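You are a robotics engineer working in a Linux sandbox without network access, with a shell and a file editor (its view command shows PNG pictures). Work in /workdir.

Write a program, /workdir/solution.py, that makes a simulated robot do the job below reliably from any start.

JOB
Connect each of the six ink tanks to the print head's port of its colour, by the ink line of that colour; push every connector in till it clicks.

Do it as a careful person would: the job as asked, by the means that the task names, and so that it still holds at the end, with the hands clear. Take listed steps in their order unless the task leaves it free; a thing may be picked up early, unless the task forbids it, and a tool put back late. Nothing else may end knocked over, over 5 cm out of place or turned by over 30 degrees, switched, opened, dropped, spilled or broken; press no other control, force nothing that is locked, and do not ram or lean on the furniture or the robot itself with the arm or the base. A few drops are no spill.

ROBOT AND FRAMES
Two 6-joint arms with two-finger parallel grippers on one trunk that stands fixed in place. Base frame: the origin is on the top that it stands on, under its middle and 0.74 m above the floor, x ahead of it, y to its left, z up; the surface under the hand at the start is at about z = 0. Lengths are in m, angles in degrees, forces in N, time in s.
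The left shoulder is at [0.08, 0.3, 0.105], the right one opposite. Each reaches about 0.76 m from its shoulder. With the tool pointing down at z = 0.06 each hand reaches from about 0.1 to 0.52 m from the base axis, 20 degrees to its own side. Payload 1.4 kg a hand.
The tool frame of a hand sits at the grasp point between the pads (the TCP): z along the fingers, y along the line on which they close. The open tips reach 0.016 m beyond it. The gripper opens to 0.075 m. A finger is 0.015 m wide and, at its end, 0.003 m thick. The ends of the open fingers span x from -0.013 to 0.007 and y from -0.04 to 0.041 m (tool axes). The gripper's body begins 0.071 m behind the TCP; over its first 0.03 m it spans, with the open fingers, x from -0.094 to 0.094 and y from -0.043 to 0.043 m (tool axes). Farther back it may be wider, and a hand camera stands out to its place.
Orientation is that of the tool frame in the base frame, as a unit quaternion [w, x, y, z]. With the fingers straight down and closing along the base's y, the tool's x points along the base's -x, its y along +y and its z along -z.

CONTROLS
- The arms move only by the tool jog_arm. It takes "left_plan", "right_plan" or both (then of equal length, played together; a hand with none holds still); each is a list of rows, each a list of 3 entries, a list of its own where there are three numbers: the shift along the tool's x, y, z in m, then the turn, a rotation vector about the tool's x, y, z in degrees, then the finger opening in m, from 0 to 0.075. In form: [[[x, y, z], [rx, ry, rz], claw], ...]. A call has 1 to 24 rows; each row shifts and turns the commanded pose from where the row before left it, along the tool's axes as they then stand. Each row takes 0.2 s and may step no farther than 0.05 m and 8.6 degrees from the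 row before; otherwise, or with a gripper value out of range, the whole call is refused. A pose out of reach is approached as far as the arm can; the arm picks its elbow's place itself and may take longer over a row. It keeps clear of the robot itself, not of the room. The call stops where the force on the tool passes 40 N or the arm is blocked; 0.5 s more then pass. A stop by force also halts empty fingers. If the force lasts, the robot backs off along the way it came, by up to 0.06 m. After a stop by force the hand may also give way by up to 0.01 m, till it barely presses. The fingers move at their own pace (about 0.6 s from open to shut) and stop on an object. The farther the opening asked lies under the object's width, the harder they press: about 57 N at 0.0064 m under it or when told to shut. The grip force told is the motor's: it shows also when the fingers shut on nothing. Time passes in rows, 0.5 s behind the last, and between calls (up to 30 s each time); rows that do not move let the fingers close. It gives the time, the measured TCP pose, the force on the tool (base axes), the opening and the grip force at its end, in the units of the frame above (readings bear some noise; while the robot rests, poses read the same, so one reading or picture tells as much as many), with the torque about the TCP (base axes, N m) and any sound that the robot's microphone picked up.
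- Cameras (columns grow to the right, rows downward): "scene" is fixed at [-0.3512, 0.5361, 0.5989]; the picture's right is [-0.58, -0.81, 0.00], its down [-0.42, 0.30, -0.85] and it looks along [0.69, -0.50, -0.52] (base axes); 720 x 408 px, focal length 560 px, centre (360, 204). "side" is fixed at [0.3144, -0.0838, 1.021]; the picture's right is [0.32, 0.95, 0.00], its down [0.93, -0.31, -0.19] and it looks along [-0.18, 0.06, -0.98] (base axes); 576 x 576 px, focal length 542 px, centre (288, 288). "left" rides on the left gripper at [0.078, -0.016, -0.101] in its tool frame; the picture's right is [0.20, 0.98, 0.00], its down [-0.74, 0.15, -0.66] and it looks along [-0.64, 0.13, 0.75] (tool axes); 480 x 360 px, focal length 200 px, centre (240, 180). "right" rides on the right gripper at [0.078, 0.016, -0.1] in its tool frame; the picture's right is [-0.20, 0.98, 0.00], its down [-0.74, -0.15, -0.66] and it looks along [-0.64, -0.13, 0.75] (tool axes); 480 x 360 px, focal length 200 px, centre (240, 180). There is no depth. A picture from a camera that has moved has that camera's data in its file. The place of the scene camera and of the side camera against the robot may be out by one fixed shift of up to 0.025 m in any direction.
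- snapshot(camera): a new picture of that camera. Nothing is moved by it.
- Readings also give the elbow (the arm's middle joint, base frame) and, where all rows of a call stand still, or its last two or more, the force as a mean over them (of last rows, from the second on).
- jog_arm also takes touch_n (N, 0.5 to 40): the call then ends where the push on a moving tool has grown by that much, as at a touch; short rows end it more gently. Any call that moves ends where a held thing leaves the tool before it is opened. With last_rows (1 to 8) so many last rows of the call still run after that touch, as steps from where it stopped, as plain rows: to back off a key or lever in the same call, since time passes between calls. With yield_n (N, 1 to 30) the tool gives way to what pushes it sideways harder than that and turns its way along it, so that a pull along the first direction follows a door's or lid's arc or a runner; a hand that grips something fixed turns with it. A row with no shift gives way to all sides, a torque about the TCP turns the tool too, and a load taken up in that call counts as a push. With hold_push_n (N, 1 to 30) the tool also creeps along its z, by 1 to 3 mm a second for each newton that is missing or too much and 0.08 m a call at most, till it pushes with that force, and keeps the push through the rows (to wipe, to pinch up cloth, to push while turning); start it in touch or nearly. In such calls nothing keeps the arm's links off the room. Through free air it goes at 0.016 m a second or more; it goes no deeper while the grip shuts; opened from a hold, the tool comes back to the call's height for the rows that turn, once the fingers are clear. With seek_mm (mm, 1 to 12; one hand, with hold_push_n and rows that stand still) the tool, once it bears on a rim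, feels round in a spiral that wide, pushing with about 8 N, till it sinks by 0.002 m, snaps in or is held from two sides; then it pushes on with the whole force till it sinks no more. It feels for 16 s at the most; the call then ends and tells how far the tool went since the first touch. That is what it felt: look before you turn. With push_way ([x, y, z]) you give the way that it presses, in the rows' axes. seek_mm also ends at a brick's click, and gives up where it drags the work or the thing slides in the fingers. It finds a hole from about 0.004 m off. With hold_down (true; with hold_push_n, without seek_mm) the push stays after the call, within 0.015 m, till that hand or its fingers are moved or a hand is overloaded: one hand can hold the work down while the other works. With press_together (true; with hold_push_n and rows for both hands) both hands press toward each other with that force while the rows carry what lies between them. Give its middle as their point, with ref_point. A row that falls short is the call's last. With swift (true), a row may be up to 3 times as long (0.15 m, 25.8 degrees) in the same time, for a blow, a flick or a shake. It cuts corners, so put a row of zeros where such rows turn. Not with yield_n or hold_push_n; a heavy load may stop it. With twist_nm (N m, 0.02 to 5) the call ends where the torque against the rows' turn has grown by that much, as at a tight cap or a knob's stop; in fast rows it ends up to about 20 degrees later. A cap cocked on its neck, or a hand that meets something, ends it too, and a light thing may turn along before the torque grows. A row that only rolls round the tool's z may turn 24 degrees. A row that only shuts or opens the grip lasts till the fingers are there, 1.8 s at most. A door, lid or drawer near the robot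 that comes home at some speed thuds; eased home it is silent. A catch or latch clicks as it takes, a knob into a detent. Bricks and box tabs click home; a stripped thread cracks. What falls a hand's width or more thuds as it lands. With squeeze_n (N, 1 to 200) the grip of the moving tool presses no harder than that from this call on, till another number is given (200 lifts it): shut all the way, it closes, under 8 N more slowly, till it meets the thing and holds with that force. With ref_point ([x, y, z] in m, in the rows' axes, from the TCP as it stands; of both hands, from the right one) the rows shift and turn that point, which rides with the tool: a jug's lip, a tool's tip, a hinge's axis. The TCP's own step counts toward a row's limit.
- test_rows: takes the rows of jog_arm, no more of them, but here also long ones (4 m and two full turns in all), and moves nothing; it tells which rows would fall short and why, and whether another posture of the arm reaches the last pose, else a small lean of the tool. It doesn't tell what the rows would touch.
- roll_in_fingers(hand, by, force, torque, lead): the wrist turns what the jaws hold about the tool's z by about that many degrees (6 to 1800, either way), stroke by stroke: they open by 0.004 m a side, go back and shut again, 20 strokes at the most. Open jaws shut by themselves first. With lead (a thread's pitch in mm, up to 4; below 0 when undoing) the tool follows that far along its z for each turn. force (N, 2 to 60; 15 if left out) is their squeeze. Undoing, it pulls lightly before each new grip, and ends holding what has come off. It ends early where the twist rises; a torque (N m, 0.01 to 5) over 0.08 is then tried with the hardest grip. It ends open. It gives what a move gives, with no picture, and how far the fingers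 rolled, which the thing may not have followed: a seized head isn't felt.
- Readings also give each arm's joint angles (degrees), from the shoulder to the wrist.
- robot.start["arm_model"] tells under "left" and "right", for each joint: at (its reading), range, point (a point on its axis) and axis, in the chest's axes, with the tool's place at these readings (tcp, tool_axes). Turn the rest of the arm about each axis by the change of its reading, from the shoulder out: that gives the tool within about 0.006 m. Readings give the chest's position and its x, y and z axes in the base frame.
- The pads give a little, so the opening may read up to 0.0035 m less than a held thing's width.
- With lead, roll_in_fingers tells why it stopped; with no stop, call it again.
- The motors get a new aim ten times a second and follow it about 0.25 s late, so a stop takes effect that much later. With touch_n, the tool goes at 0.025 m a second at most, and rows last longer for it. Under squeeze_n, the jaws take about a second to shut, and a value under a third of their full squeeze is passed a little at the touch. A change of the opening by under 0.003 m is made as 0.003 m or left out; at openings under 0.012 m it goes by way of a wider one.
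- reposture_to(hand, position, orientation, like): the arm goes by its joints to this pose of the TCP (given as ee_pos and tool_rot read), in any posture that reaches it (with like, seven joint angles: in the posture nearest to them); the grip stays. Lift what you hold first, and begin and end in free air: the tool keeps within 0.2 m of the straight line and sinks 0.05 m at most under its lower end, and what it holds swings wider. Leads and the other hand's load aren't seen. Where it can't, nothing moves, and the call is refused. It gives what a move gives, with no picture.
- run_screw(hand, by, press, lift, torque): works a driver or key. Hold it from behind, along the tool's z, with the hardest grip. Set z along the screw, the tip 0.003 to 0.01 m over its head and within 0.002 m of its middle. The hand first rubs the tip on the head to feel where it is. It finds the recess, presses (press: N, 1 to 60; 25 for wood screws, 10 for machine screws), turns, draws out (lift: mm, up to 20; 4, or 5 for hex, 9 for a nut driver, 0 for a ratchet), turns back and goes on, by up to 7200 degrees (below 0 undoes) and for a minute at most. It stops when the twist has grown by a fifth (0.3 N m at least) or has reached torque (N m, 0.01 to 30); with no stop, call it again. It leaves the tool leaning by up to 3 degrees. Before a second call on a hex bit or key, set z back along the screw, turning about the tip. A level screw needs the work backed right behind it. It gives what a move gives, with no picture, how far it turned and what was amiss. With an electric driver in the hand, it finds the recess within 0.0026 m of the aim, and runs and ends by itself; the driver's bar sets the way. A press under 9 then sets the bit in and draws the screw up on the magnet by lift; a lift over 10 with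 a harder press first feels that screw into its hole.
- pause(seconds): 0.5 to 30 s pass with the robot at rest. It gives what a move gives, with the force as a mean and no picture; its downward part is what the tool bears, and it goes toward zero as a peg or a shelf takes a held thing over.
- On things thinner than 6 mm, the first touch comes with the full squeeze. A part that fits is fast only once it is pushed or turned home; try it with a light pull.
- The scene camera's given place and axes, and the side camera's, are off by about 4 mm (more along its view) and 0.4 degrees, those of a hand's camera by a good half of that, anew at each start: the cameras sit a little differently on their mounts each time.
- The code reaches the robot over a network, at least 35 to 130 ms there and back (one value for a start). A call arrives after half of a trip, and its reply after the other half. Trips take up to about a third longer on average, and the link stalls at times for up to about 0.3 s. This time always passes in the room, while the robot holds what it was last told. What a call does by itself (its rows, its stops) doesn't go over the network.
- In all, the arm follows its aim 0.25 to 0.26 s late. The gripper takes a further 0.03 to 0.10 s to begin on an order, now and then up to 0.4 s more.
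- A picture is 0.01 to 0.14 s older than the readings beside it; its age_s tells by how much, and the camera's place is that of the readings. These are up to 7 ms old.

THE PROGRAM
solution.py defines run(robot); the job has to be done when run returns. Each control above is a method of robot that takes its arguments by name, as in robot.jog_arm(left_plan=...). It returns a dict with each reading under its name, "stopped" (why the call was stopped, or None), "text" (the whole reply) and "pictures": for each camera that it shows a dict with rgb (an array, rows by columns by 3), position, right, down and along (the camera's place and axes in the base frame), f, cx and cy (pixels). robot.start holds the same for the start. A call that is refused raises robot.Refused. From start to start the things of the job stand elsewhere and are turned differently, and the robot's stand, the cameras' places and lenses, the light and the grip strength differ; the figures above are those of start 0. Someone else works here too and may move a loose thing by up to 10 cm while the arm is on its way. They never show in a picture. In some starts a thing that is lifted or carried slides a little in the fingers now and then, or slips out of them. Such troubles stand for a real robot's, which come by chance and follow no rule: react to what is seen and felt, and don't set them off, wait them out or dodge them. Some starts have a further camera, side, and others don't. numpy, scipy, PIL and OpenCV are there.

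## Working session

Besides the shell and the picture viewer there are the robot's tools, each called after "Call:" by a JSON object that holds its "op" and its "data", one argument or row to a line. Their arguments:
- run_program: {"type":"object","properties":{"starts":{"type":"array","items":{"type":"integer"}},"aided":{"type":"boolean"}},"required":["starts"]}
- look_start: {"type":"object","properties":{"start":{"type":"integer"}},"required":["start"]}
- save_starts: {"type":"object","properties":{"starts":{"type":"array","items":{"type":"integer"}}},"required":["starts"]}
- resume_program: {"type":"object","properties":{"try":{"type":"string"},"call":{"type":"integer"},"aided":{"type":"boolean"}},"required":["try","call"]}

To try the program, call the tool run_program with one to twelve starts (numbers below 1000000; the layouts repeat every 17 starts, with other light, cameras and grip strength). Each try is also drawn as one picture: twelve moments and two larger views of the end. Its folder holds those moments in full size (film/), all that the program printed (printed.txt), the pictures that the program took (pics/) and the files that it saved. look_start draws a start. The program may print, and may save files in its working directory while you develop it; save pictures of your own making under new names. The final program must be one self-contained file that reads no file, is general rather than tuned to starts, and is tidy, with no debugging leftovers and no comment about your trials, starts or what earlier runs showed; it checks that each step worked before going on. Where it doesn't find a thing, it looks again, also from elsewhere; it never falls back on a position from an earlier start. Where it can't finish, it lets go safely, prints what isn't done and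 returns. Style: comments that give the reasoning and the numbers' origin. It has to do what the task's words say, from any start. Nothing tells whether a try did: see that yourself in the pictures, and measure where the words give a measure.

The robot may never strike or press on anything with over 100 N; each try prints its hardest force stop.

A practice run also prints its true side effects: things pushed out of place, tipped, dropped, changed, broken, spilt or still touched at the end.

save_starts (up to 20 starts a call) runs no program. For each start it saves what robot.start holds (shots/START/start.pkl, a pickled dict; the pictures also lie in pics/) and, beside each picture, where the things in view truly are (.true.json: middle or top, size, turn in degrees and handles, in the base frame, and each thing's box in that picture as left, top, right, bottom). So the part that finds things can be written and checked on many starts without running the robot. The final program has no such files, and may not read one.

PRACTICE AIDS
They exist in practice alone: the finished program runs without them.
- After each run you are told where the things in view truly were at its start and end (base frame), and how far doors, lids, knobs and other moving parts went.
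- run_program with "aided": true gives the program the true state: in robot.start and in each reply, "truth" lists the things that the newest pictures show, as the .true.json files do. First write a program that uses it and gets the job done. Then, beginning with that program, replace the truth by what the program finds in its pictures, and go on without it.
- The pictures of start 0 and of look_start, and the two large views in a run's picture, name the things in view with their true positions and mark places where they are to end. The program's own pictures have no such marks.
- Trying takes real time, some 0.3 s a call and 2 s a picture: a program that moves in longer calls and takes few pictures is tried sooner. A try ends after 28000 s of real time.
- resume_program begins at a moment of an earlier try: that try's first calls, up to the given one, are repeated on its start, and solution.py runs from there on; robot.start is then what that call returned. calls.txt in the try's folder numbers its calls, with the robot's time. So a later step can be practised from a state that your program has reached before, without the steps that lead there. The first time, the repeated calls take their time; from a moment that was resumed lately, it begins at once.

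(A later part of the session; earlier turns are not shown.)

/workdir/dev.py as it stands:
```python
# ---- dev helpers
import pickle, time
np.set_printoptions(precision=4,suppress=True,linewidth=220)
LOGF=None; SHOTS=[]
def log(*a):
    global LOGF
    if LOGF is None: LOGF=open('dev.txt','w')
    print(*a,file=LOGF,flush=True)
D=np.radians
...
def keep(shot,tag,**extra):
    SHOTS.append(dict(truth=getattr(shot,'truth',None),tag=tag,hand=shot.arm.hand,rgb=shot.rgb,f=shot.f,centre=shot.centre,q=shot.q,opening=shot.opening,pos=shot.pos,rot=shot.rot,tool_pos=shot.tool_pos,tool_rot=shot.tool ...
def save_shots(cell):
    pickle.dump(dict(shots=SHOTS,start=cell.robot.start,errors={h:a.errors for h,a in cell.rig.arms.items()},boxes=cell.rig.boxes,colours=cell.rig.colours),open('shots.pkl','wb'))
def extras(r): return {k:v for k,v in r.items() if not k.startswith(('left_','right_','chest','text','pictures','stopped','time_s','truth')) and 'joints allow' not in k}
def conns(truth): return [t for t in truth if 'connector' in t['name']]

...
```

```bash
        way = level(yaw_tilt(rot)[0] + grasp.shut().twist)
        middle = rot.T @ (seen.middle + grasp.along * (level(seen.heading) - way) - pos) * [1, 0, 1]
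        # Drawing it back along its hose frees its tip from under other hoses and keeps its own slack.
        back = 0.03 if hand.can_stand(pos + 0.01 * UP - 0.03 * way, rot, 0.015, 0.001, floor=False) else 0.008
        hand.line(pos + 0.012 * UP - back * way, rot)
        hand.line(pos + HOVER * UP - back * way, rot)
        return middle, unit(rot.T @ way * [1, 0, 1])

    def put_down(self, held, landing, allowed):
        """Lay what the hand holds at a landing, or else just below, a safe way from the boxes."""
        hand = held.hand
        if hand.reading("width") < 0.0005:
            return
        pos, rot = held.pose(*landing) if landing else hand.pose()
        if not (landing and hand.travel(pos + HOVER * UP, rot, allowed, 0.03)):
            pos, rot = hand.pose()
            pos[0] -= max(0.10 - self.rig.before_fronts(pos), 0)
            hand.line(pos, rot)
            pos[2] = held.pose(pos, 0.0)[0][2]
        self.lower(hand, pos, rot)
        self.let_go(hand, HOVER * UP)

    def carry(self, end, grasp, landing):
        """Take a free end to its landing or, without one, into its port."""
        hand, table, colour = grasp.hand, self.table, end.colour
        others = [seen.middle for seen in table.ends(colour) if seen is not end.seen]
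        held = self.take(end.seen, grasp)
        if held is None:
            self.failures.append((colour, end.seen.middle))
            return [end.seen.middle] + others
        table.forget(colour)
        reach = np.inf if end.anchor is None else max(HOSE_REACH + 0.01, np.linalg.norm(hand.pose()[0] - end.anchor) + 0.003)

        def allowed(places):
            return end.anchor is None or (np.linalg.norm(places - end.anchor, axis=-1) < reach).all()

        grasp, plugged = grasp.shut(), False
        if landing is None:
            plugged = Plugging(self.cell, grasp, end.box, table.slot(end.box, colour), *held).run(allowed)
        if plugged:
            table.plugged.add((end.box, colour))
            log(' PLUGGED', colour, end.box, 't', self.cell.reply['time_s'])  #dev
            self.let_go(hand, -0.055 * hand.pose()[1][:, 2])
        else:
            if landing is None:
                pos, rot = hand.pose()
                best = end.best_landing(grasp, end.landings(pos, yaw_tilt(rot)[0]))
                landing = best and best[1:]
                log('   put down', landing)  #dev
            self.put_down(grasp, landing, allowed)
        # The other end is dragged along where the hose doesn't reach it any more.
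        here = table.seat(end.box, colour, -COLLAR_END) if plugged else hand.pose()[0] * [1, 1, 0]
        others = [here + (other - here) * min((HOSE_REACH + COLLAR_END) / np.linalg.norm(other - here), 1) for other in others]
        return others if plugged else [here] + others

    def pull_by_hose(self, colour, lost):
        """Drag an end that can't be seen or taken where it lies into the open."""
        table = self.table
        others = [seen.middle for seen in table.ends(colour) if seen.middle is not lost]
        if lost is not None:
            self.look_at(lost)
        plan = hose_pull(self.cell, table, colour, lost)
        log(' pull', colour, lost, plan and (plan[0].hand.name, np.degrees([plan[0].twist, plan[0].tilt]).round(), plan[1], round(np.degrees(plan[2])), plan[3]))  #dev
        if plan is None:
            table.forget(colour)
            return self.hints[colour]
        grasp, point, heading, shift = plan
        hand = grasp.hand
        hand.opening = grasp.opening
        pos, rot = grasp.pose(point, heading)
        if hand.travel(pos + HOVER * UP, rot):
            # From here the camera looks along the hose, so that its height makes no error across it.
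            table.note(hand.look())
            points, _ = table.hose_spots(colour)
            if len(points) and np.linalg.norm(points - point, axis=1).min() < 0.03:
                point = points[np.argmin(np.linalg.norm(points - point, axis=1))]
                if grasp.possible(point, heading, 0.001) and self.close_on(grasp, point, heading):
                    pos, rot = grasp.pose(point, heading)
                    for place in (0.025 * UP, 0.025 * UP + shift, 0.006 * UP + shift):
                        hand.line(pos + place, rot, 0.015)
                    self.let_go(hand, HOVER * UP)
        table.forget(colour)
        return [(point if lost is None else lost) + shift] + others

    # ---- deciding

    def options(self, colour):
        """(cost, end, grasp, landing or None) of the moves that are open on a line."""
        table, found = self.table, []
        for seen, box in zip(table.ends(colour), table.open_boxes(colour)):
            end = End(self.cell, table, seen, box)
            failed = sum(other == colour and np.linalg.norm(place - seen.middle) < 0.04 for other, place in self.failures)
            moves = [(cost + 3 * failed, grasp, None) for cost, grasp in end.plugging_grasps()]
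            if min([move[0] for move in moves] + [np.inf]) > 2.5:
                moves += [(cost + 2 * failed, *move) for cost, *move in end.moving_grasps()]
            # Beyond this cost, pulling the end out by its hose is the better way.
            moves = [move for move in moves if move[0] < 11] or [(11, None, None)]
            cost, grasp, landing = min(moves, key=lambda move: move[0])
            found.append((cost + end.disturbance(), end, grasp, landing))
        return found

    def step(self):
        """Make the least troublesome move; False once none is left."""
        colours = [colour for colour in COLOURS if self.table.open_boxes(colour) and self.moves[colour] < MOST_MOVES]
        if not colours:
            return False
        for colour in colours:
            if colour not in self.searched:
                self.locate(colour)
        options = [option for colour in colours if self.table.known(colour) for option in self.options(colour)]
        cost, end, grasp, landing = min(options, key=lambda option: option[0], default=(0, None, None, None))
        colour = end.colour if end else colours[0]
        if grasp: log(' choose', colour, 'cost %.1f' % cost, end.seen.middle[:2], '%.0f' % np.degrees(end.seen.heading), 'box', end.box, grasp.hand.name, np.degrees([grasp.twist, grasp.tilt]).round(), landing and (landing[0][:2], round(np.degrees(landing[1]))), 'tangle %.1f dist %.1f' % (end.tangle(end.seen.middle, end.seen.heading), end.disturbance()), 't', self.cell.reply['time_s'], '#', len(SHOTS))  #dev
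        self.hints[colour] = self.carry(end, grasp, landing) if grasp else self.pull_by_hose(colour, end and end.seen.middle)
        self.moves[colour] += 1
        self.searched.discard(colour)
        return True

    def run(self):
        if not self.survey():
            print("Not done: the ports were not found.")
            return
        log('boxes', self.rig.boxes.ravel(), len(self.table.loose), 'loose')  #dev
        while self.step():
            pass
        for box in (0, 1):  #dev
            for slot in (1, 4):  #dev
                self.look_at(self.rig.port(box, slot) - 0.06 * self.rig.inward(box)); tag('final')  #dev
        for hand in self.hands.values():
            hand.travel(*hand.rest)
        print("plugged", len(self.table.plugged), "t", self.cell.reply["time_s"])
E
python3 - <<'E'
p='src/50_motion.py'; s=open(p).read()
s=s.replace('''        if other.miss(*other.rest) > 0.03 and not other.go(*other.rest):''','''        if other.at_work() and not other.go(*other.rest):''')
s=s.replace('''    def settle(self,''','''    def at_work(self):
        return self.miss(*self.rest) > 0.03

    def settle(self,''')
open(p,'w').write(s)
p='dev.py'; s=open(p).read()
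s=s.replace("def keep(shot,tag,**extra):\n    SHOTS.append(dict(tag=tag,","TRUTH=[None]\ndef note_truth(r): TRUTH[0]=[t for t in r.get('truth',[]) if 'connector' in t['name']]\ndef tag(t,**k): SHOTS[-1].update(tag=t,**k)\ndef keep(shot,tag,**extra):\n    SHOTS.append(dict(truth=getattr(shot,'truth',None),tag=tag,")
s+='''
_look=Hand.look
def _look2(self):
    s=_look(self); s.truth=TRUTH[0]; return s
Hand.look=_look2
'''
open(p,'w').write(s)
E
cat > t13.py <<'E'
import solution as M, numpy as np, pickle, time, sys, cv2
from fake import Fake
M.log=print
def load(st):
    L,T,S=pickle.load(open(f'runs/007_start{st}/data.pkl','rb')); return L
ims=[]
for st in eval(sys.argv[1]):
    job=M.Job(Fake(st)); L=load(st)
    S=dict(job.cell.robot.start); S['pictures']={h:p for t,h,p,r in L if t=='start'}
    sv=[M.Shot(job.rig.arms[h],pic,r[h+'_width']) for t,h,pic,r in L if t=='survey']
    M.find_boxes(job.rig,sv)
    for s in sorted(sv,key=lambda s:-s.rot[2,2]): job.table.note(s)
    print(st,len(job.table.loose)); t=time.time()
    for c in M.COLOURS:
        if job.table.known(c):
            for cost,end,g,land in job.options(c): print('  ',c,end.box,'%.1f'%cost,end.seen.middle[:2],g and (g.hand.name,g.purpose,np.degrees([g.twist,g.tilt]).round()),'tangle %.1f dist %.1f'%(end.tangle(end.seen.middle,end.seen.heading),end.disturbance()))
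    print('%.1fs'%(time.time()-t))
    k=np.zeros(M.CELLS.shape,np.uint8)
    for c,col in dict(cyan=(255,200,0),magenta=(255,0,255),yellow=(0,255,255),orange=(0,128,255),green=(0,200,0),black=(255,255,255)).items():
        k[job.table.hoses[c]>0]=col
        for e in job.table.ends(c): cv2.circle(k,tuple(((e.middle-M.CELLS[0,0])/M.CELL)[1::-1].astype(int).tolist()),5,col,1)
    ims.append(k[::-1,::-1])
    p=M.hose_pull(job.cell,job.table,'black',None); print(p and p[1:])
    if len(sys.argv)>2:
        for h in job.hands.values(): h.go(*h.rest)
        job.step(); job.pull_by_hose('cyan',None)
cv2.imwrite('viz/a.png',np.vstack([np.hstack(ims[i:i+2]) for i in range(0,len(ims)-1,2)]) if len(ims)>1 else ims[0])
E
./mk.sh e6.py && python3 t13.py "[1,12,4,13]" 2>&1 | cut -c1-160
```

```text
built
1 12
   cyan 0 8.9 [0.2592 0.3434] ('left', 'plug', array([ 0., 43.])) tangle 0.5 dist 7.0
   cyan 1 8.3 [ 0.2435 -0.1602] ('left', 'plug', array([ 0., 43.])) tangle 0.5 dist 5.2
   magenta 0 5.5 [0.3417 0.2755] ('left', 'move', array([0., 0.])) tangle 1.0 dist 2.1
   magenta 1 7.9 [ 0.351  -0.2264] ('right', 'plug', array([ 8., 43.])) tangle 0.0 dist 7.1
   yellow 0 5.2 [0.1746 0.1809] ('left', 'move', array([180.,   0.])) tangle 0.0 dist 1.7
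   yellow 1 16.2 [ 0.1491 -0.3239] None tangle 0.0 dist 5.2
   orange 0 8.6 [0.2738 0.2631] ('left', 'move', array([0., 0.])) tangle 1.0 dist 4.5
   orange 1 5.8 [ 0.3051 -0.2365] ('right', 'plug', array([24., 43.])) tangle 0.0 dist 3.4
   green 0 10.9 [0.3147 0.4022] ('left', 'plug', array([ 8., 43.])) tangle 0.0 dist 10.1
   green 1 8.9 [ 0.3701 -0.0964] ('right', 'move', array([180.,   0.])) tangle 0.8 dist 4.5
   black 0 5.0 [0.3194 0.2026] ('right', 'plug', array([ 0., 43.])) tangle 0.6 dist 1.5
   black 1 5.8 [ 0.2675 -0.2958] ('right', 'plug', array([ 8., 43.])) tangle 0.0 dist 5.0
6.7s
(array([ 0.2812, -0.1086,  0.002 ]), np.float64(1.299952199127099), array([-0.1003,  0.0452,  0.    ]))
12 12
   cyan 0 9.3 [ 0.2593 -0.0439] ('right', 'plug', array([ 0., 43.])) tangle 1.0 dist 4.3
   cyan 1 7.0 [ 0.3392 -0.5391] ('right', 'plug', array([ 0., 43.])) tangle 0.4 dist 5.3
   magenta 0 2.4 [0.3443 0.0689] ('right', 'plug', array([ 0., 43.])) tangle 0.0 dist 1.4
   magenta 1 5.1 [ 0.371  -0.4341] ('right', 'plug', array([ 0., 43.])) tangle 0.0 dist 5.1
   yellow 0 8.6 [ 0.1962 -0.003 ] ('right', 'move', array([0., 0.])) tangle 1.0 dist 5.2
   yellow 1 7.2 [ 0.1079 -0.4987] ('right', 'move', array([0., 0.])) tangle 1.0 dist 3.5
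   orange 0 4.4 [0.2682 0.0643] ('right', 'plug', array([ 0., 43.])) tangle 0.0 dist 4.4
   orange 1 7.8 [ 0.3007 -0.4339] ('right', 'move', array([0., 0.])) tangle 1.0 dist 4.1
   green 0 7.3 [0.202  0.1425] ('right', 'plug', array([ 0., 43.])) tangle 0.0 dist 6.7
   green 1 7.8 [ 0.2265 -0.3621] ('right', 'move', array([0., 0.])) tangle 1.0 dist 4.3
   black 0 6.2 [ 0.337  -0.0248] ('right', 'move', array([0., 0.])) tangle 1.0 dist 2.8
   black 1 5.5 [ 0.2858 -0.5237] ('right', 'plug', array([ 0., 43.])) tangle 0.0 dist 5.5
5.7s
(array([ 0.3413, -0.0713,  0.002 ]), np.float64(1.5057690744750498), array([ 0.0273, -0.1066,  0.    ]))
4 12
   cyan 0 9.8 [0.2854 0.1407] ('left', 'move', array([0., 0.])) tangle 1.0 dist 5.4
   cyan 1 8.4 [ 0.274  -0.3587] ('right', 'plug', array([ 0., 43.])) tangle 0.7 dist 5.5
   magenta 0 4.0 [0.3887 0.2258] ('left', 'move', array([0., 0.])) tangle 0.6 dist 0.7
   magenta 1 3.7 [ 0.3884 -0.278 ] ('right', 'plug', array([ 0., 43.])) tangle 0.0 dist 3.7
   yellow 0 7.5 [0.1882 0.0837] ('left', 'move', array([180.,   0.])) tangle 1.0 dist 3.3
   yellow 1 6.7 [ 0.1946 -0.4191] ('right', 'plug', array([ 0., 43.])) tangle 0.0 dist 6.7
   orange 0 6.9 [0.2669 0.2568] ('right', 'plug', array([ 0., 43.])) tangle 0.0 dist 5.9
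   orange 1 5.8 [ 0.3153 -0.2439] ('right', 'plug', array([ 8., 43.])) tangle 0.0 dist 5.0
   green 0 4.9 [0.1837 0.2268] ('right', 'plug', array([ 0., 43.])) tangle 0.3 dist 3.5
   green 1 8.6 [ 0.2333 -0.274 ] ('right', 'plug', array([16., 43.])) tangle 0.5 dist 5.2
   black 0 2.9 [0.3471 0.1863] ('right', 'plug', array([ 0., 43.])) tangle 0.0 dist 1.9
   black 1 1.3 [ 0.3548 -0.3156] ('right', 'plug', array([ 0., 43.])) tangle 0.0 dist 1.3
4.5s
(array([ 0.3526, -0.1855,  0.002 ]), np.float64(1.4796026275669671), array([-0.0891,  0.0645,  0.    ]))
13 12
   cyan 0 9.8 [0.2827 0.1309] ('left', 'move', array([180.,   0.])) tangle 1.0 dist 5.0
   cyan 1 6.7 [ 0.3398 -0.366 ] ('right', 'plug', array([ 0., 43.])) tangle 0.0 dist 6.7
   magenta 0 4.2 [0.3426 0.2555] ('left', 'move', array([0., 0.])) tangle 0.7 dist 0.9
   magenta 1 10.5 [ 0.3519 -0.2447] ('right', 'move', array([0., 0.])) tangle 1.0 dist 6.2
   yellow 0 8.4 [0.1745 0.342 ] ('left', 'move', array([0., 0.])) tangle 0.5 dist 5.3
   yellow 1 5.0 [ 0.1831 -0.1607] ('right', 'move', array([180.,   0.])) tangle 0.0 dist 1.3
   orange 0 6.9 [0.299  0.2805] ('left', 'plug', array([-16.,  43.])) tangle 0.0 dist 5.3
   orange 1 8.7 [ 0.2755 -0.2207] ('right', 'move', array([0., 0.])) tangle 0.5 dist 4.8
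   green 0 10.8 [0.2496 0.3168] ('left', 'move', array([0., 0.])) tangle 1.0 dist 7.2
   green 1 8.4 [ 0.2355 -0.185 ] ('right', 'move', array([180.,   0.])) tangle 1.0 dist 3.9
   black 0 6.8 [0.3344 0.1792] ('left', 'move', array([0., 0.])) tangle 1.0 dist 2.5
   black 1 3.6 [ 0.2809 -0.3191] ('right', 'plug', array([ 8., 43.])) tangle 0.0 dist 2.8
8.0s
(array([ 0.2861, -0.2623,  0.002 ]), np.float64(1.5833904067704123), array([-0.0531,  0.0963,  0.    ]))
```

View /workdir/viz/a.png

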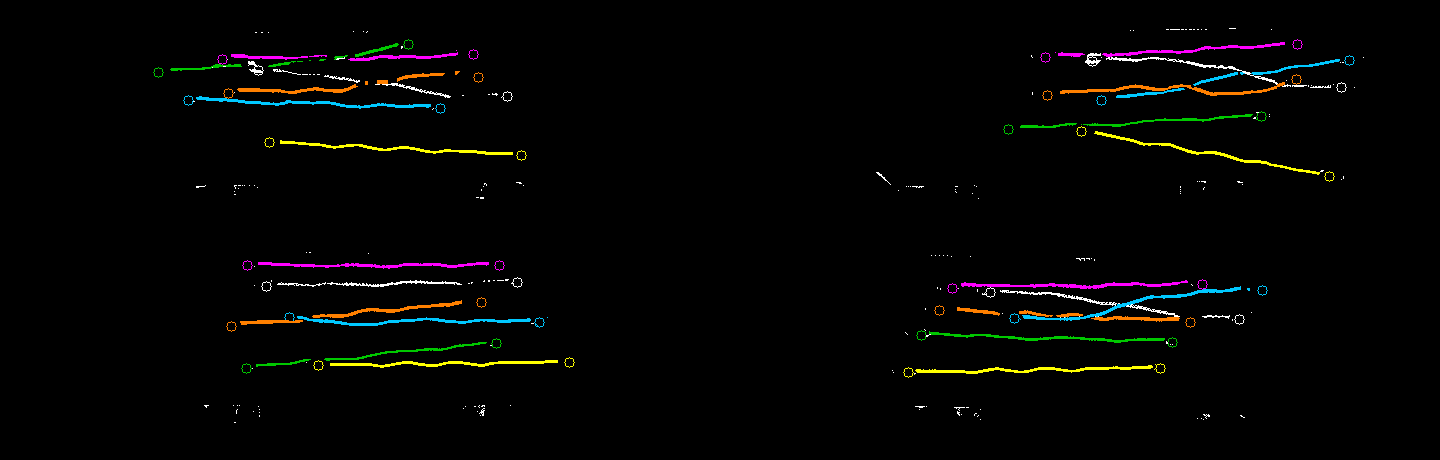

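```bash
cd /workdir && ls && cat mk.sh && wc -l src/*.py && cat src/00_head.py src/10_kin.py src/20_calib.py
```

```text
cal0.pkl
cal0.py
cal1.py
cal12.pkl
cal5.pkl
dev.py
dev.txt
dev2.py
devlib.py
devload.py
e1.py
e2.py
e3.py
e4.py
e5.py
e6.py
e7.py
fake.py
g.py
k.py
kin.py
lg.sh
ls_shots.py
mk.sh
mont.py
pd0.py
pics
runs
sh.py
shots
showlog.py
solution.py
src
start0
t1.py
t10.py
t11.py
t12.py
t13.py
t14.py
t2.py
t3.py
t4.py
t5.py
t6.py
t7.py
t8.py
t9.py
v1_solution.py
viz
#!/bin/bash
cd /workdir; cat src/[0-7]*.py dev.py "$@" > solution.py && python3 -c "import solution" && echo built
    3 src/00_head.py
  129 src/10_kin.py
  200 src/20_calib.py
  172 src/30_ports.py
  244 src/40_connectors.py
  104 src/45_table.py
  183 src/50_motion.py
  200 src/60_plan.py
  136 src/65_plug.py
  268 src/70_job.py
 1639 total
import cv2
import numpy as np
from scipy.spatial.transform import Rotation
# --------------------------------------------------------------------------- geometry

UP = np.array([0.0, 0.0, 1.0])
SIDE = {"left": 1, "right": -1}


def unit(v):
    return v / np.linalg.norm(v, axis=-1, keepdims=True)


def wrap(angle):
    return (angle + np.pi) % (2 * np.pi) - np.pi


def level(angle):
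    """The horizontal unit vector(s) at this heading."""
    return np.stack([np.cos(angle), np.sin(angle), np.zeros_like(angle)], -1)


def heading_of(v):
    return np.arctan2(v[..., 1], v[..., 0])


def about(axis, angle):
    """Rotation matrices about the coordinate axis 0, 1 or 2."""
    c, s = np.cos(angle), np.sin(angle)
    m = np.zeros(np.shape(angle) + (3, 3))
    i, j = (axis + 1) % 3, (axis + 2) % 3
    m[..., axis, axis] = 1
    m[..., i, i], m[..., i, j], m[..., j, i], m[..., j, j] = c, -s, s, c
    return m


def turn(rotvec):
    return cv2.Rodrigues(np.asarray(rotvec, float))[0]


def rotvec_of(matrix):
    return Rotation.from_matrix(matrix).as_rotvec()


def tool_rot(yaw, tilt):
    """Fingers down, then swung forward by tilt toward the heading yaw; the camera trails."""
    yaw, tilt = np.broadcast_arrays(yaw, tilt)
    return about(2, yaw) @ about(1, np.pi - tilt)


def yaw_tilt(rot):
    return heading_of(rot[:, 1]) - np.pi / 2, np.arctan2(-rot[2, 0], -rot[2, 2])


class Chain:
    """One arm in closed form, with its sizes taken from the robot's own arm model.

    Joints (rad): base yaw, shoulder, elbow, wrist pitch, wrist yaw, roll. All methods
    take any number of poses at once.
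    """

    def __init__(self, model, chest):
        point = np.array(model["point"]) + chest
        at = np.radians(model["at"])
        limits = np.radians(model["range"])
        axes = np.array(model["tool_axes"]).T
        self.base = np.r_[point[0, :2], 0.0]
        self.shoulder = np.array([np.hypot(*(point[1] - point[0])[:2]), 0.0, point[1, 2]])
        fore = point[4] - point[3]
        self.upper, self.fore = np.linalg.norm(point[3] - point[1]), np.linalg.norm(fore)
        self.crook = at[1] + at[3] - np.arctan2(np.hypot(*fore[:2]), fore[2])
        wrist = point[6] + axes[:, 2] * ((point[5] - point[6]) @ axes[:, 2])
        self.palm = np.linalg.norm(wrist - point[4])
        self.tcp = axes.T @ (np.array(model["tcp"]) + chest - wrist)
        limits[4 + 1] -= np.pi / 2  # the wrist yaw reads 90 degrees when straight
        limits[0] = np.abs(limits[0]).min() * np.array([-1, 1])
        self.low, self.high = limits[[0, 1, 3, 4, 5, 6]].T

    def links(self, q):
        """Points on the six joint axes, those axes, and the tool's position and rotation."""
        q = np.moveaxis(np.asarray(q), -1, 0)
        base = about(2, q[0])
        forearm = base @ about(1, q[1] + q[2] - self.crook)
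        palm = base @ about(1, q[1] + q[2] + q[3])
        rot = palm @ about(0, q[4]) @ about(2, q[5])
        shoulder = self.base + base @ self.shoulder
        elbow = shoulder + self.upper * (base @ about(1, q[1]))[..., 2]
        pitch = elbow + self.fore * forearm[..., 2]
        wrist = pitch + self.palm * palm[..., 2]
        points = np.stack([self.base + 0 * wrist, shoulder, elbow, pitch, wrist, wrist], -2)
        axes = np.stack([base[..., 2]] + [base[..., 1]] * 3 + [palm[..., 0], rot[..., 2]], -2)
        return points, axes, wrist + rot @ self.tcp, rot

    def pose(self, q):
        return self.links(q)[2:]

    def joints(self, pos, rot):
        """The joint angles for a tool pose; out of reach the elbow comes out of its range."""
        wrist = pos - rot @ self.tcp - self.base
        yaw = heading_of(wrist)
        local = about(2, -yaw) @ rot
        total = np.arctan2(local[..., 0, 2], local[..., 2, 2]) % (2 * np.pi)
        wrist_yaw = -np.arcsin(np.clip(local[..., 1, 2], -1, 1))
        roll = np.arctan2(local[..., 1, 0], local[..., 1, 1])
        out = np.hypot(wrist[..., 0], wrist[..., 1]) - self.shoulder[0] - self.palm * np.sin(total)
        up = wrist[..., 2] - self.shoulder[2] - self.palm * np.cos(total)
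        cos = (out**2 + up**2 - self.upper**2 - self.fore**2) / (2 * self.upper * self.fore)
        bend = np.where(cos < 1, np.arccos(np.clip(cos, -1, 1)), -1.0)
        shoulder = np.arctan2(out, up) - np.arctan2(
            self.fore * np.sin(bend), self.upper + self.fore * np.cos(bend))
        elbow = bend + self.crook
        return np.stack([yaw, shoulder, elbow, total - shoulder - elbow, wrist_yaw, roll], -1)

    def slack(self, q):
        """How far the tightest joint is from its stop; a nearly straight elbow counts too."""
        to_stop = np.minimum(q - self.low, self.high - q).min(-1)
        return np.minimum(to_stop, q[..., 2] - self.crook - np.radians(20))

    def jacobian(self, q, point):
        """6 x 6: the motion and the turn of a point on the tool for each joint."""
        points, axes, _, _ = self.links(q)
        return np.vstack([np.cross(axes, point - points).T, axes.T])

    def weight_torques(self, q):
        """Gravity's torque on each joint, from rough link masses; only its pattern matters."""
        points, axes, pos, rot = self.links(q)
        centres = np.stack([(points[1] + points[2]) / 2, (points[2] + points[3]) / 2, points[4],
                            points[4], pos + rot @ [-0.04, 0, -0.08]])
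        weights = -9.81 * np.outer([1.2, 0.9, 0.4, 0.4, 0.6], UP)
        moments = np.cross(centres[None] - points[:, None], weights[None])
        carried = np.triu(np.ones((6, 5)), -1)
        return np.einsum("jkd,jd,jk->j", moments, axes, carried)
# --------------------------------------------------------------------------- self-calibration

PORT_PITCH = 0.046   # centre to centre, on both boxes; measured in pictures
PORT_Z = 0.040       # height of the ports over the table
NEAREST_FRONT = 0.41  # x of the boxes' fronts, to be safe until they are measured
RING_OUT, RING_IN = 0.0140, 0.0080  # radii of the coloured ring round a port

# What the motors' readings miss, joint by joint, as mean and spread in degrees: a fixed offset,
# and the give per N m of load. The last row is the camera's seat on its mount (mm, degrees).
ERROR_MEAN = np.array([[0.0] * 6, [0.06, 0.06, 0.06, 0.25, 0.25, 0.25], [0.0] * 6])
ERROR_SPREAD = np.array([[2.0] * 6, [0.01, 0.05, 0.1, 0.3, 0.4, 0.4], [3.0, 3.0, 3.0, 0.3, 0.3, 0.3]])
ERROR_UNIT = np.array([[np.pi / 180] * 6] * 2 + [[0.001] * 3 + [np.pi / 180] * 3])
PLAY = np.radians([0.15, 0.1, 0.1, 0.2, 0.3, 0.5])  # what differs from one picture to the next


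def camera_axes(picture):
    axes = np.array([picture["right"], picture["down"], picture["along"]]).T
    return Rotation.from_matrix(axes).as_matrix()


def read_pose(reply, hand):
    w, x, y, z = reply[hand + "_tool_rot"]
    return np.array(reply[hand + "_ee_pos"]), Rotation.from_quat([x, y, z, w]).as_matrix()


class Arm:
    """An arm's chain, its camera's mount and the estimate of its reading errors."""

    def __init__(self, start, hand):
        self.hand = hand
        self.chain = Chain(start["arm_model"][hand], np.array(start["chest position"]))
        pos, rot = read_pose(start, hand)
        picture = start["pictures"][hand]
        self.mount_pos = rot.T @ (np.array(picture["position"]) - pos)
        self.mount_rot = rot.T @ camera_axes(picture)
        self.errors = ERROR_MEAN * ERROR_UNIT

    def error_terms(self, q):
        return np.array([np.ones(6), self.chain.weight_torques(q)])

    def joint_error(self, q):
        return (self.error_terms(q) * self.errors[:2]).sum(0)

    def true_joints(self, read_q):
        return read_q + self.joint_error(read_q)

    def read_joints(self, true_q):
        """What the motors must read for the arm to truly stand at these angles."""
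        return true_q - self.joint_error(true_q - self.joint_error(true_q))

    def camera_in_tool(self):
        return self.mount_pos + self.errors[2, :3], turn(self.errors[2, 3:]) @ self.mount_rot


class Shot:
    """A hand camera's picture with the best estimate of where it was taken from."""

    def __init__(self, arm, picture, opening):
        self.arm, self.opening = arm, opening
        self.rgb = np.ascontiguousarray(picture["rgb"], dtype=np.uint8)
        self.f = picture["f"]
        self.centre = np.array([picture["cx"], picture["cy"]]) - 0.5
        rot = camera_axes(picture) @ arm.mount_rot.T
        self.q = arm.chain.joints(np.array(picture["position"]) - rot @ arm.mount_pos, rot)
        self.terms = arm.error_terms(self.q)
        self.rings = []  # (box, slot, pixel, 2 x 2 weight)
        self.place()

    def place(self, play=0.0):
        self.true_q = self.q + (self.terms * self.arm.errors[:2]).sum(0) + play
        self.tool_pos, self.tool_rot = self.arm.chain.pose(self.true_q)
        pos, rot = self.arm.camera_in_tool()
        self.pos, self.rot = self.tool_pos + self.tool_rot @ pos, self.tool_rot @ rot

    def from_tool(self, points):
        return self.tool_pos + points @ self.tool_rot.T

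    def depth(self, points):
        return (points - self.pos) @ self.rot[:, 2]

    def project(self, points):
        local = (points - self.pos) @ self.rot
        return self.centre + self.f * local[..., :2] / np.maximum(local[..., 2:], 1e-3)

    def rays(self, pixels):
        xy = (np.asarray(pixels, float) - self.centre) / self.f
        return np.concatenate([xy, np.ones_like(xy[..., :1])], -1) @ self.rot.T

    def on_plane(self, pixels, point, normal):
        rays = self.rays(pixels)
        return self.pos + rays * (((point - self.pos) @ normal) / (rays @ normal))[..., None]

    def inside(self, pixels, border=0):
        height, width = self.rgb.shape[:2]
        return ((pixels >= border) & (pixels <= [width - 1 - border, height - 1 - border])).all(-1)

    def slope(self, point):
        """2 x 3: how a point's pixel moves with the point."""
        x, y, z = (point - self.pos) @ self.rot
        return self.f / z * np.array([[1, 0, -x / z], [0, 1, -y / z]]) @ self.rot.T

    def camera_slope(self, point):
        """2 x 6: how a point's pixel moves with a shift and a turn of the camera."""
        slope = self.slope(point)
        return np.hstack([-slope, np.cross(slope, point - self.pos)])


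def sample(image, pixels, outside=0.0):
    """Bilinear values of an image at any array of pixels."""
    grid = np.clip(pixels, -9, 9999).astype(np.float32).reshape(-1, pixels.shape[-2], 2)
    values = cv2.remap(image, grid, None, cv2.INTER_LINEAR, borderValue=(outside,) * 4)
    return values.reshape(pixels.shape[:-1] + image.shape[2:])


class Rig:
    """Both arms' errors and the two rows of ports, fitted to every picture that shows ports.

    Box 0 is the one on the robot's left, box 1 the one on its right; slots count from the
    left. A box is (x, y, yaw) of the middle of its row of ports.
    """

    def __init__(self, start):
        self.arms = {hand: Arm(start, hand) for hand in SIDE}
        self.boxes = None
        self.colours = None  # [box][slot]
        self.shots = []

    def port(self, box, slot):
        x, y, yaw = self.boxes[box]
        return np.array([x, y, PORT_Z]) + (2.5 - slot) * PORT_PITCH * level(yaw + np.pi / 2)

    def inward(self, box):
        return level(self.boxes[box, 2])

    def before_fronts(self, points):
        """How far points lie on the robot's side of the boxes' fronts."""
        if self.boxes is None:
            return NEAREST_FRONT - points[..., 0]
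        gaps = [(np.r_[self.boxes[box, :2], 0.0] - points) @ self.inward(box) for box in (0, 1)]
        return np.where(points[..., 1] > self.boxes[:, 1].mean(), *gaps)

    def ring_rows(self, shot):
        """Weighted pixel errors of a picture's rings, and their slopes by joints and unknowns."""
        first = 18 * (shot.arm.hand == "right")
        joints = shot.arm.chain.jacobian(shot.true_q, shot.pos)
        mount = np.kron(np.eye(2), shot.tool_rot)
        errors, by_joint, by_unknown = [], [], []
        for box, slot, pixel, weight in shot.rings:
            port = self.port(box, slot)
            by_camera = weight @ shot.camera_slope(port)
            row = np.zeros((2, 42))
            row[:, first:first + 12] = np.hstack([by_camera @ joints * term for term in shot.terms])
            row[:, first + 12:first + 18] = by_camera @ mount
            swing = -(2.5 - slot) * PORT_PITCH * self.inward(box)
            row[:, 36 + 3 * box:39 + 3 * box] = weight @ shot.slope(port) @ np.c_[np.eye(3)[:, :2], swing]
            errors.append(weight @ (pixel - shot.project(port)))
            by_joint.append(by_camera @ joints)
            by_unknown.append(row)
        return np.concatenate(errors), np.vstack(by_joint), np.vstack(by_unknown)

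    @staticmethod
    def own_play(errors, by_joint, play=PLAY):
        """A picture's own joint play, and a weight for each row that mutes stray rings."""
        weight = np.ones(len(errors))
        for _ in range(4):
            rows = by_joint * weight[:, None]
            found = np.linalg.solve(rows.T @ rows + np.diag(play**-2.0), rows.T @ (errors * weight))
            left = ((errors - by_joint @ found).reshape(-1, 2) ** 2).sum(1)
            weight = np.repeat((1 + left / 6) ** -0.5, 2)
        return found, weight

    def settle(self, shot, play=PLAY):
        """Place one picture by the model and its own rings."""
        shot.place()
        if shot.rings:
            shot.place(self.own_play(*self.ring_rows(shot)[:2], play)[0])

    def solve(self, rounds=2):
        """Gauss-Newton over all pictures, each one's own play taken out."""
        arms = list(self.arms.values())
        mean, spread = np.tile((ERROR_MEAN * ERROR_UNIT).ravel(), 2), np.tile((ERROR_SPREAD * ERROR_UNIT).ravel(), 2)
        for _ in range(rounds):
            now = np.concatenate([arm.errors.ravel() for arm in arms])
            normal = np.diag(np.r_[spread**-2.0, np.ones(6)])
            pull = np.r_[(mean - now) / spread**2, np.zeros(6)]
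            for shot in self.shots:
                shot.place()
                if shot.rings:
                    errors, by_joint, rows = self.ring_rows(shot)
                    weight = self.own_play(errors, by_joint)[1]
                    errors, by_joint, rows = errors * weight, by_joint * weight[:, None], rows * weight[:, None]
                    information = np.linalg.inv(np.eye(len(errors)) + (by_joint * PLAY**2) @ by_joint.T)
                    normal += rows.T @ information @ rows
                    pull += rows.T @ information @ errors
            step = np.linalg.solve(normal, pull)
            for arm, change in zip(arms, step[:36].reshape(2, 3, 6)):
                arm.errors = arm.errors + change
            self.boxes = self.boxes + step[36:].reshape(2, 3)
        for shot in self.shots:
            self.settle(shot)
```

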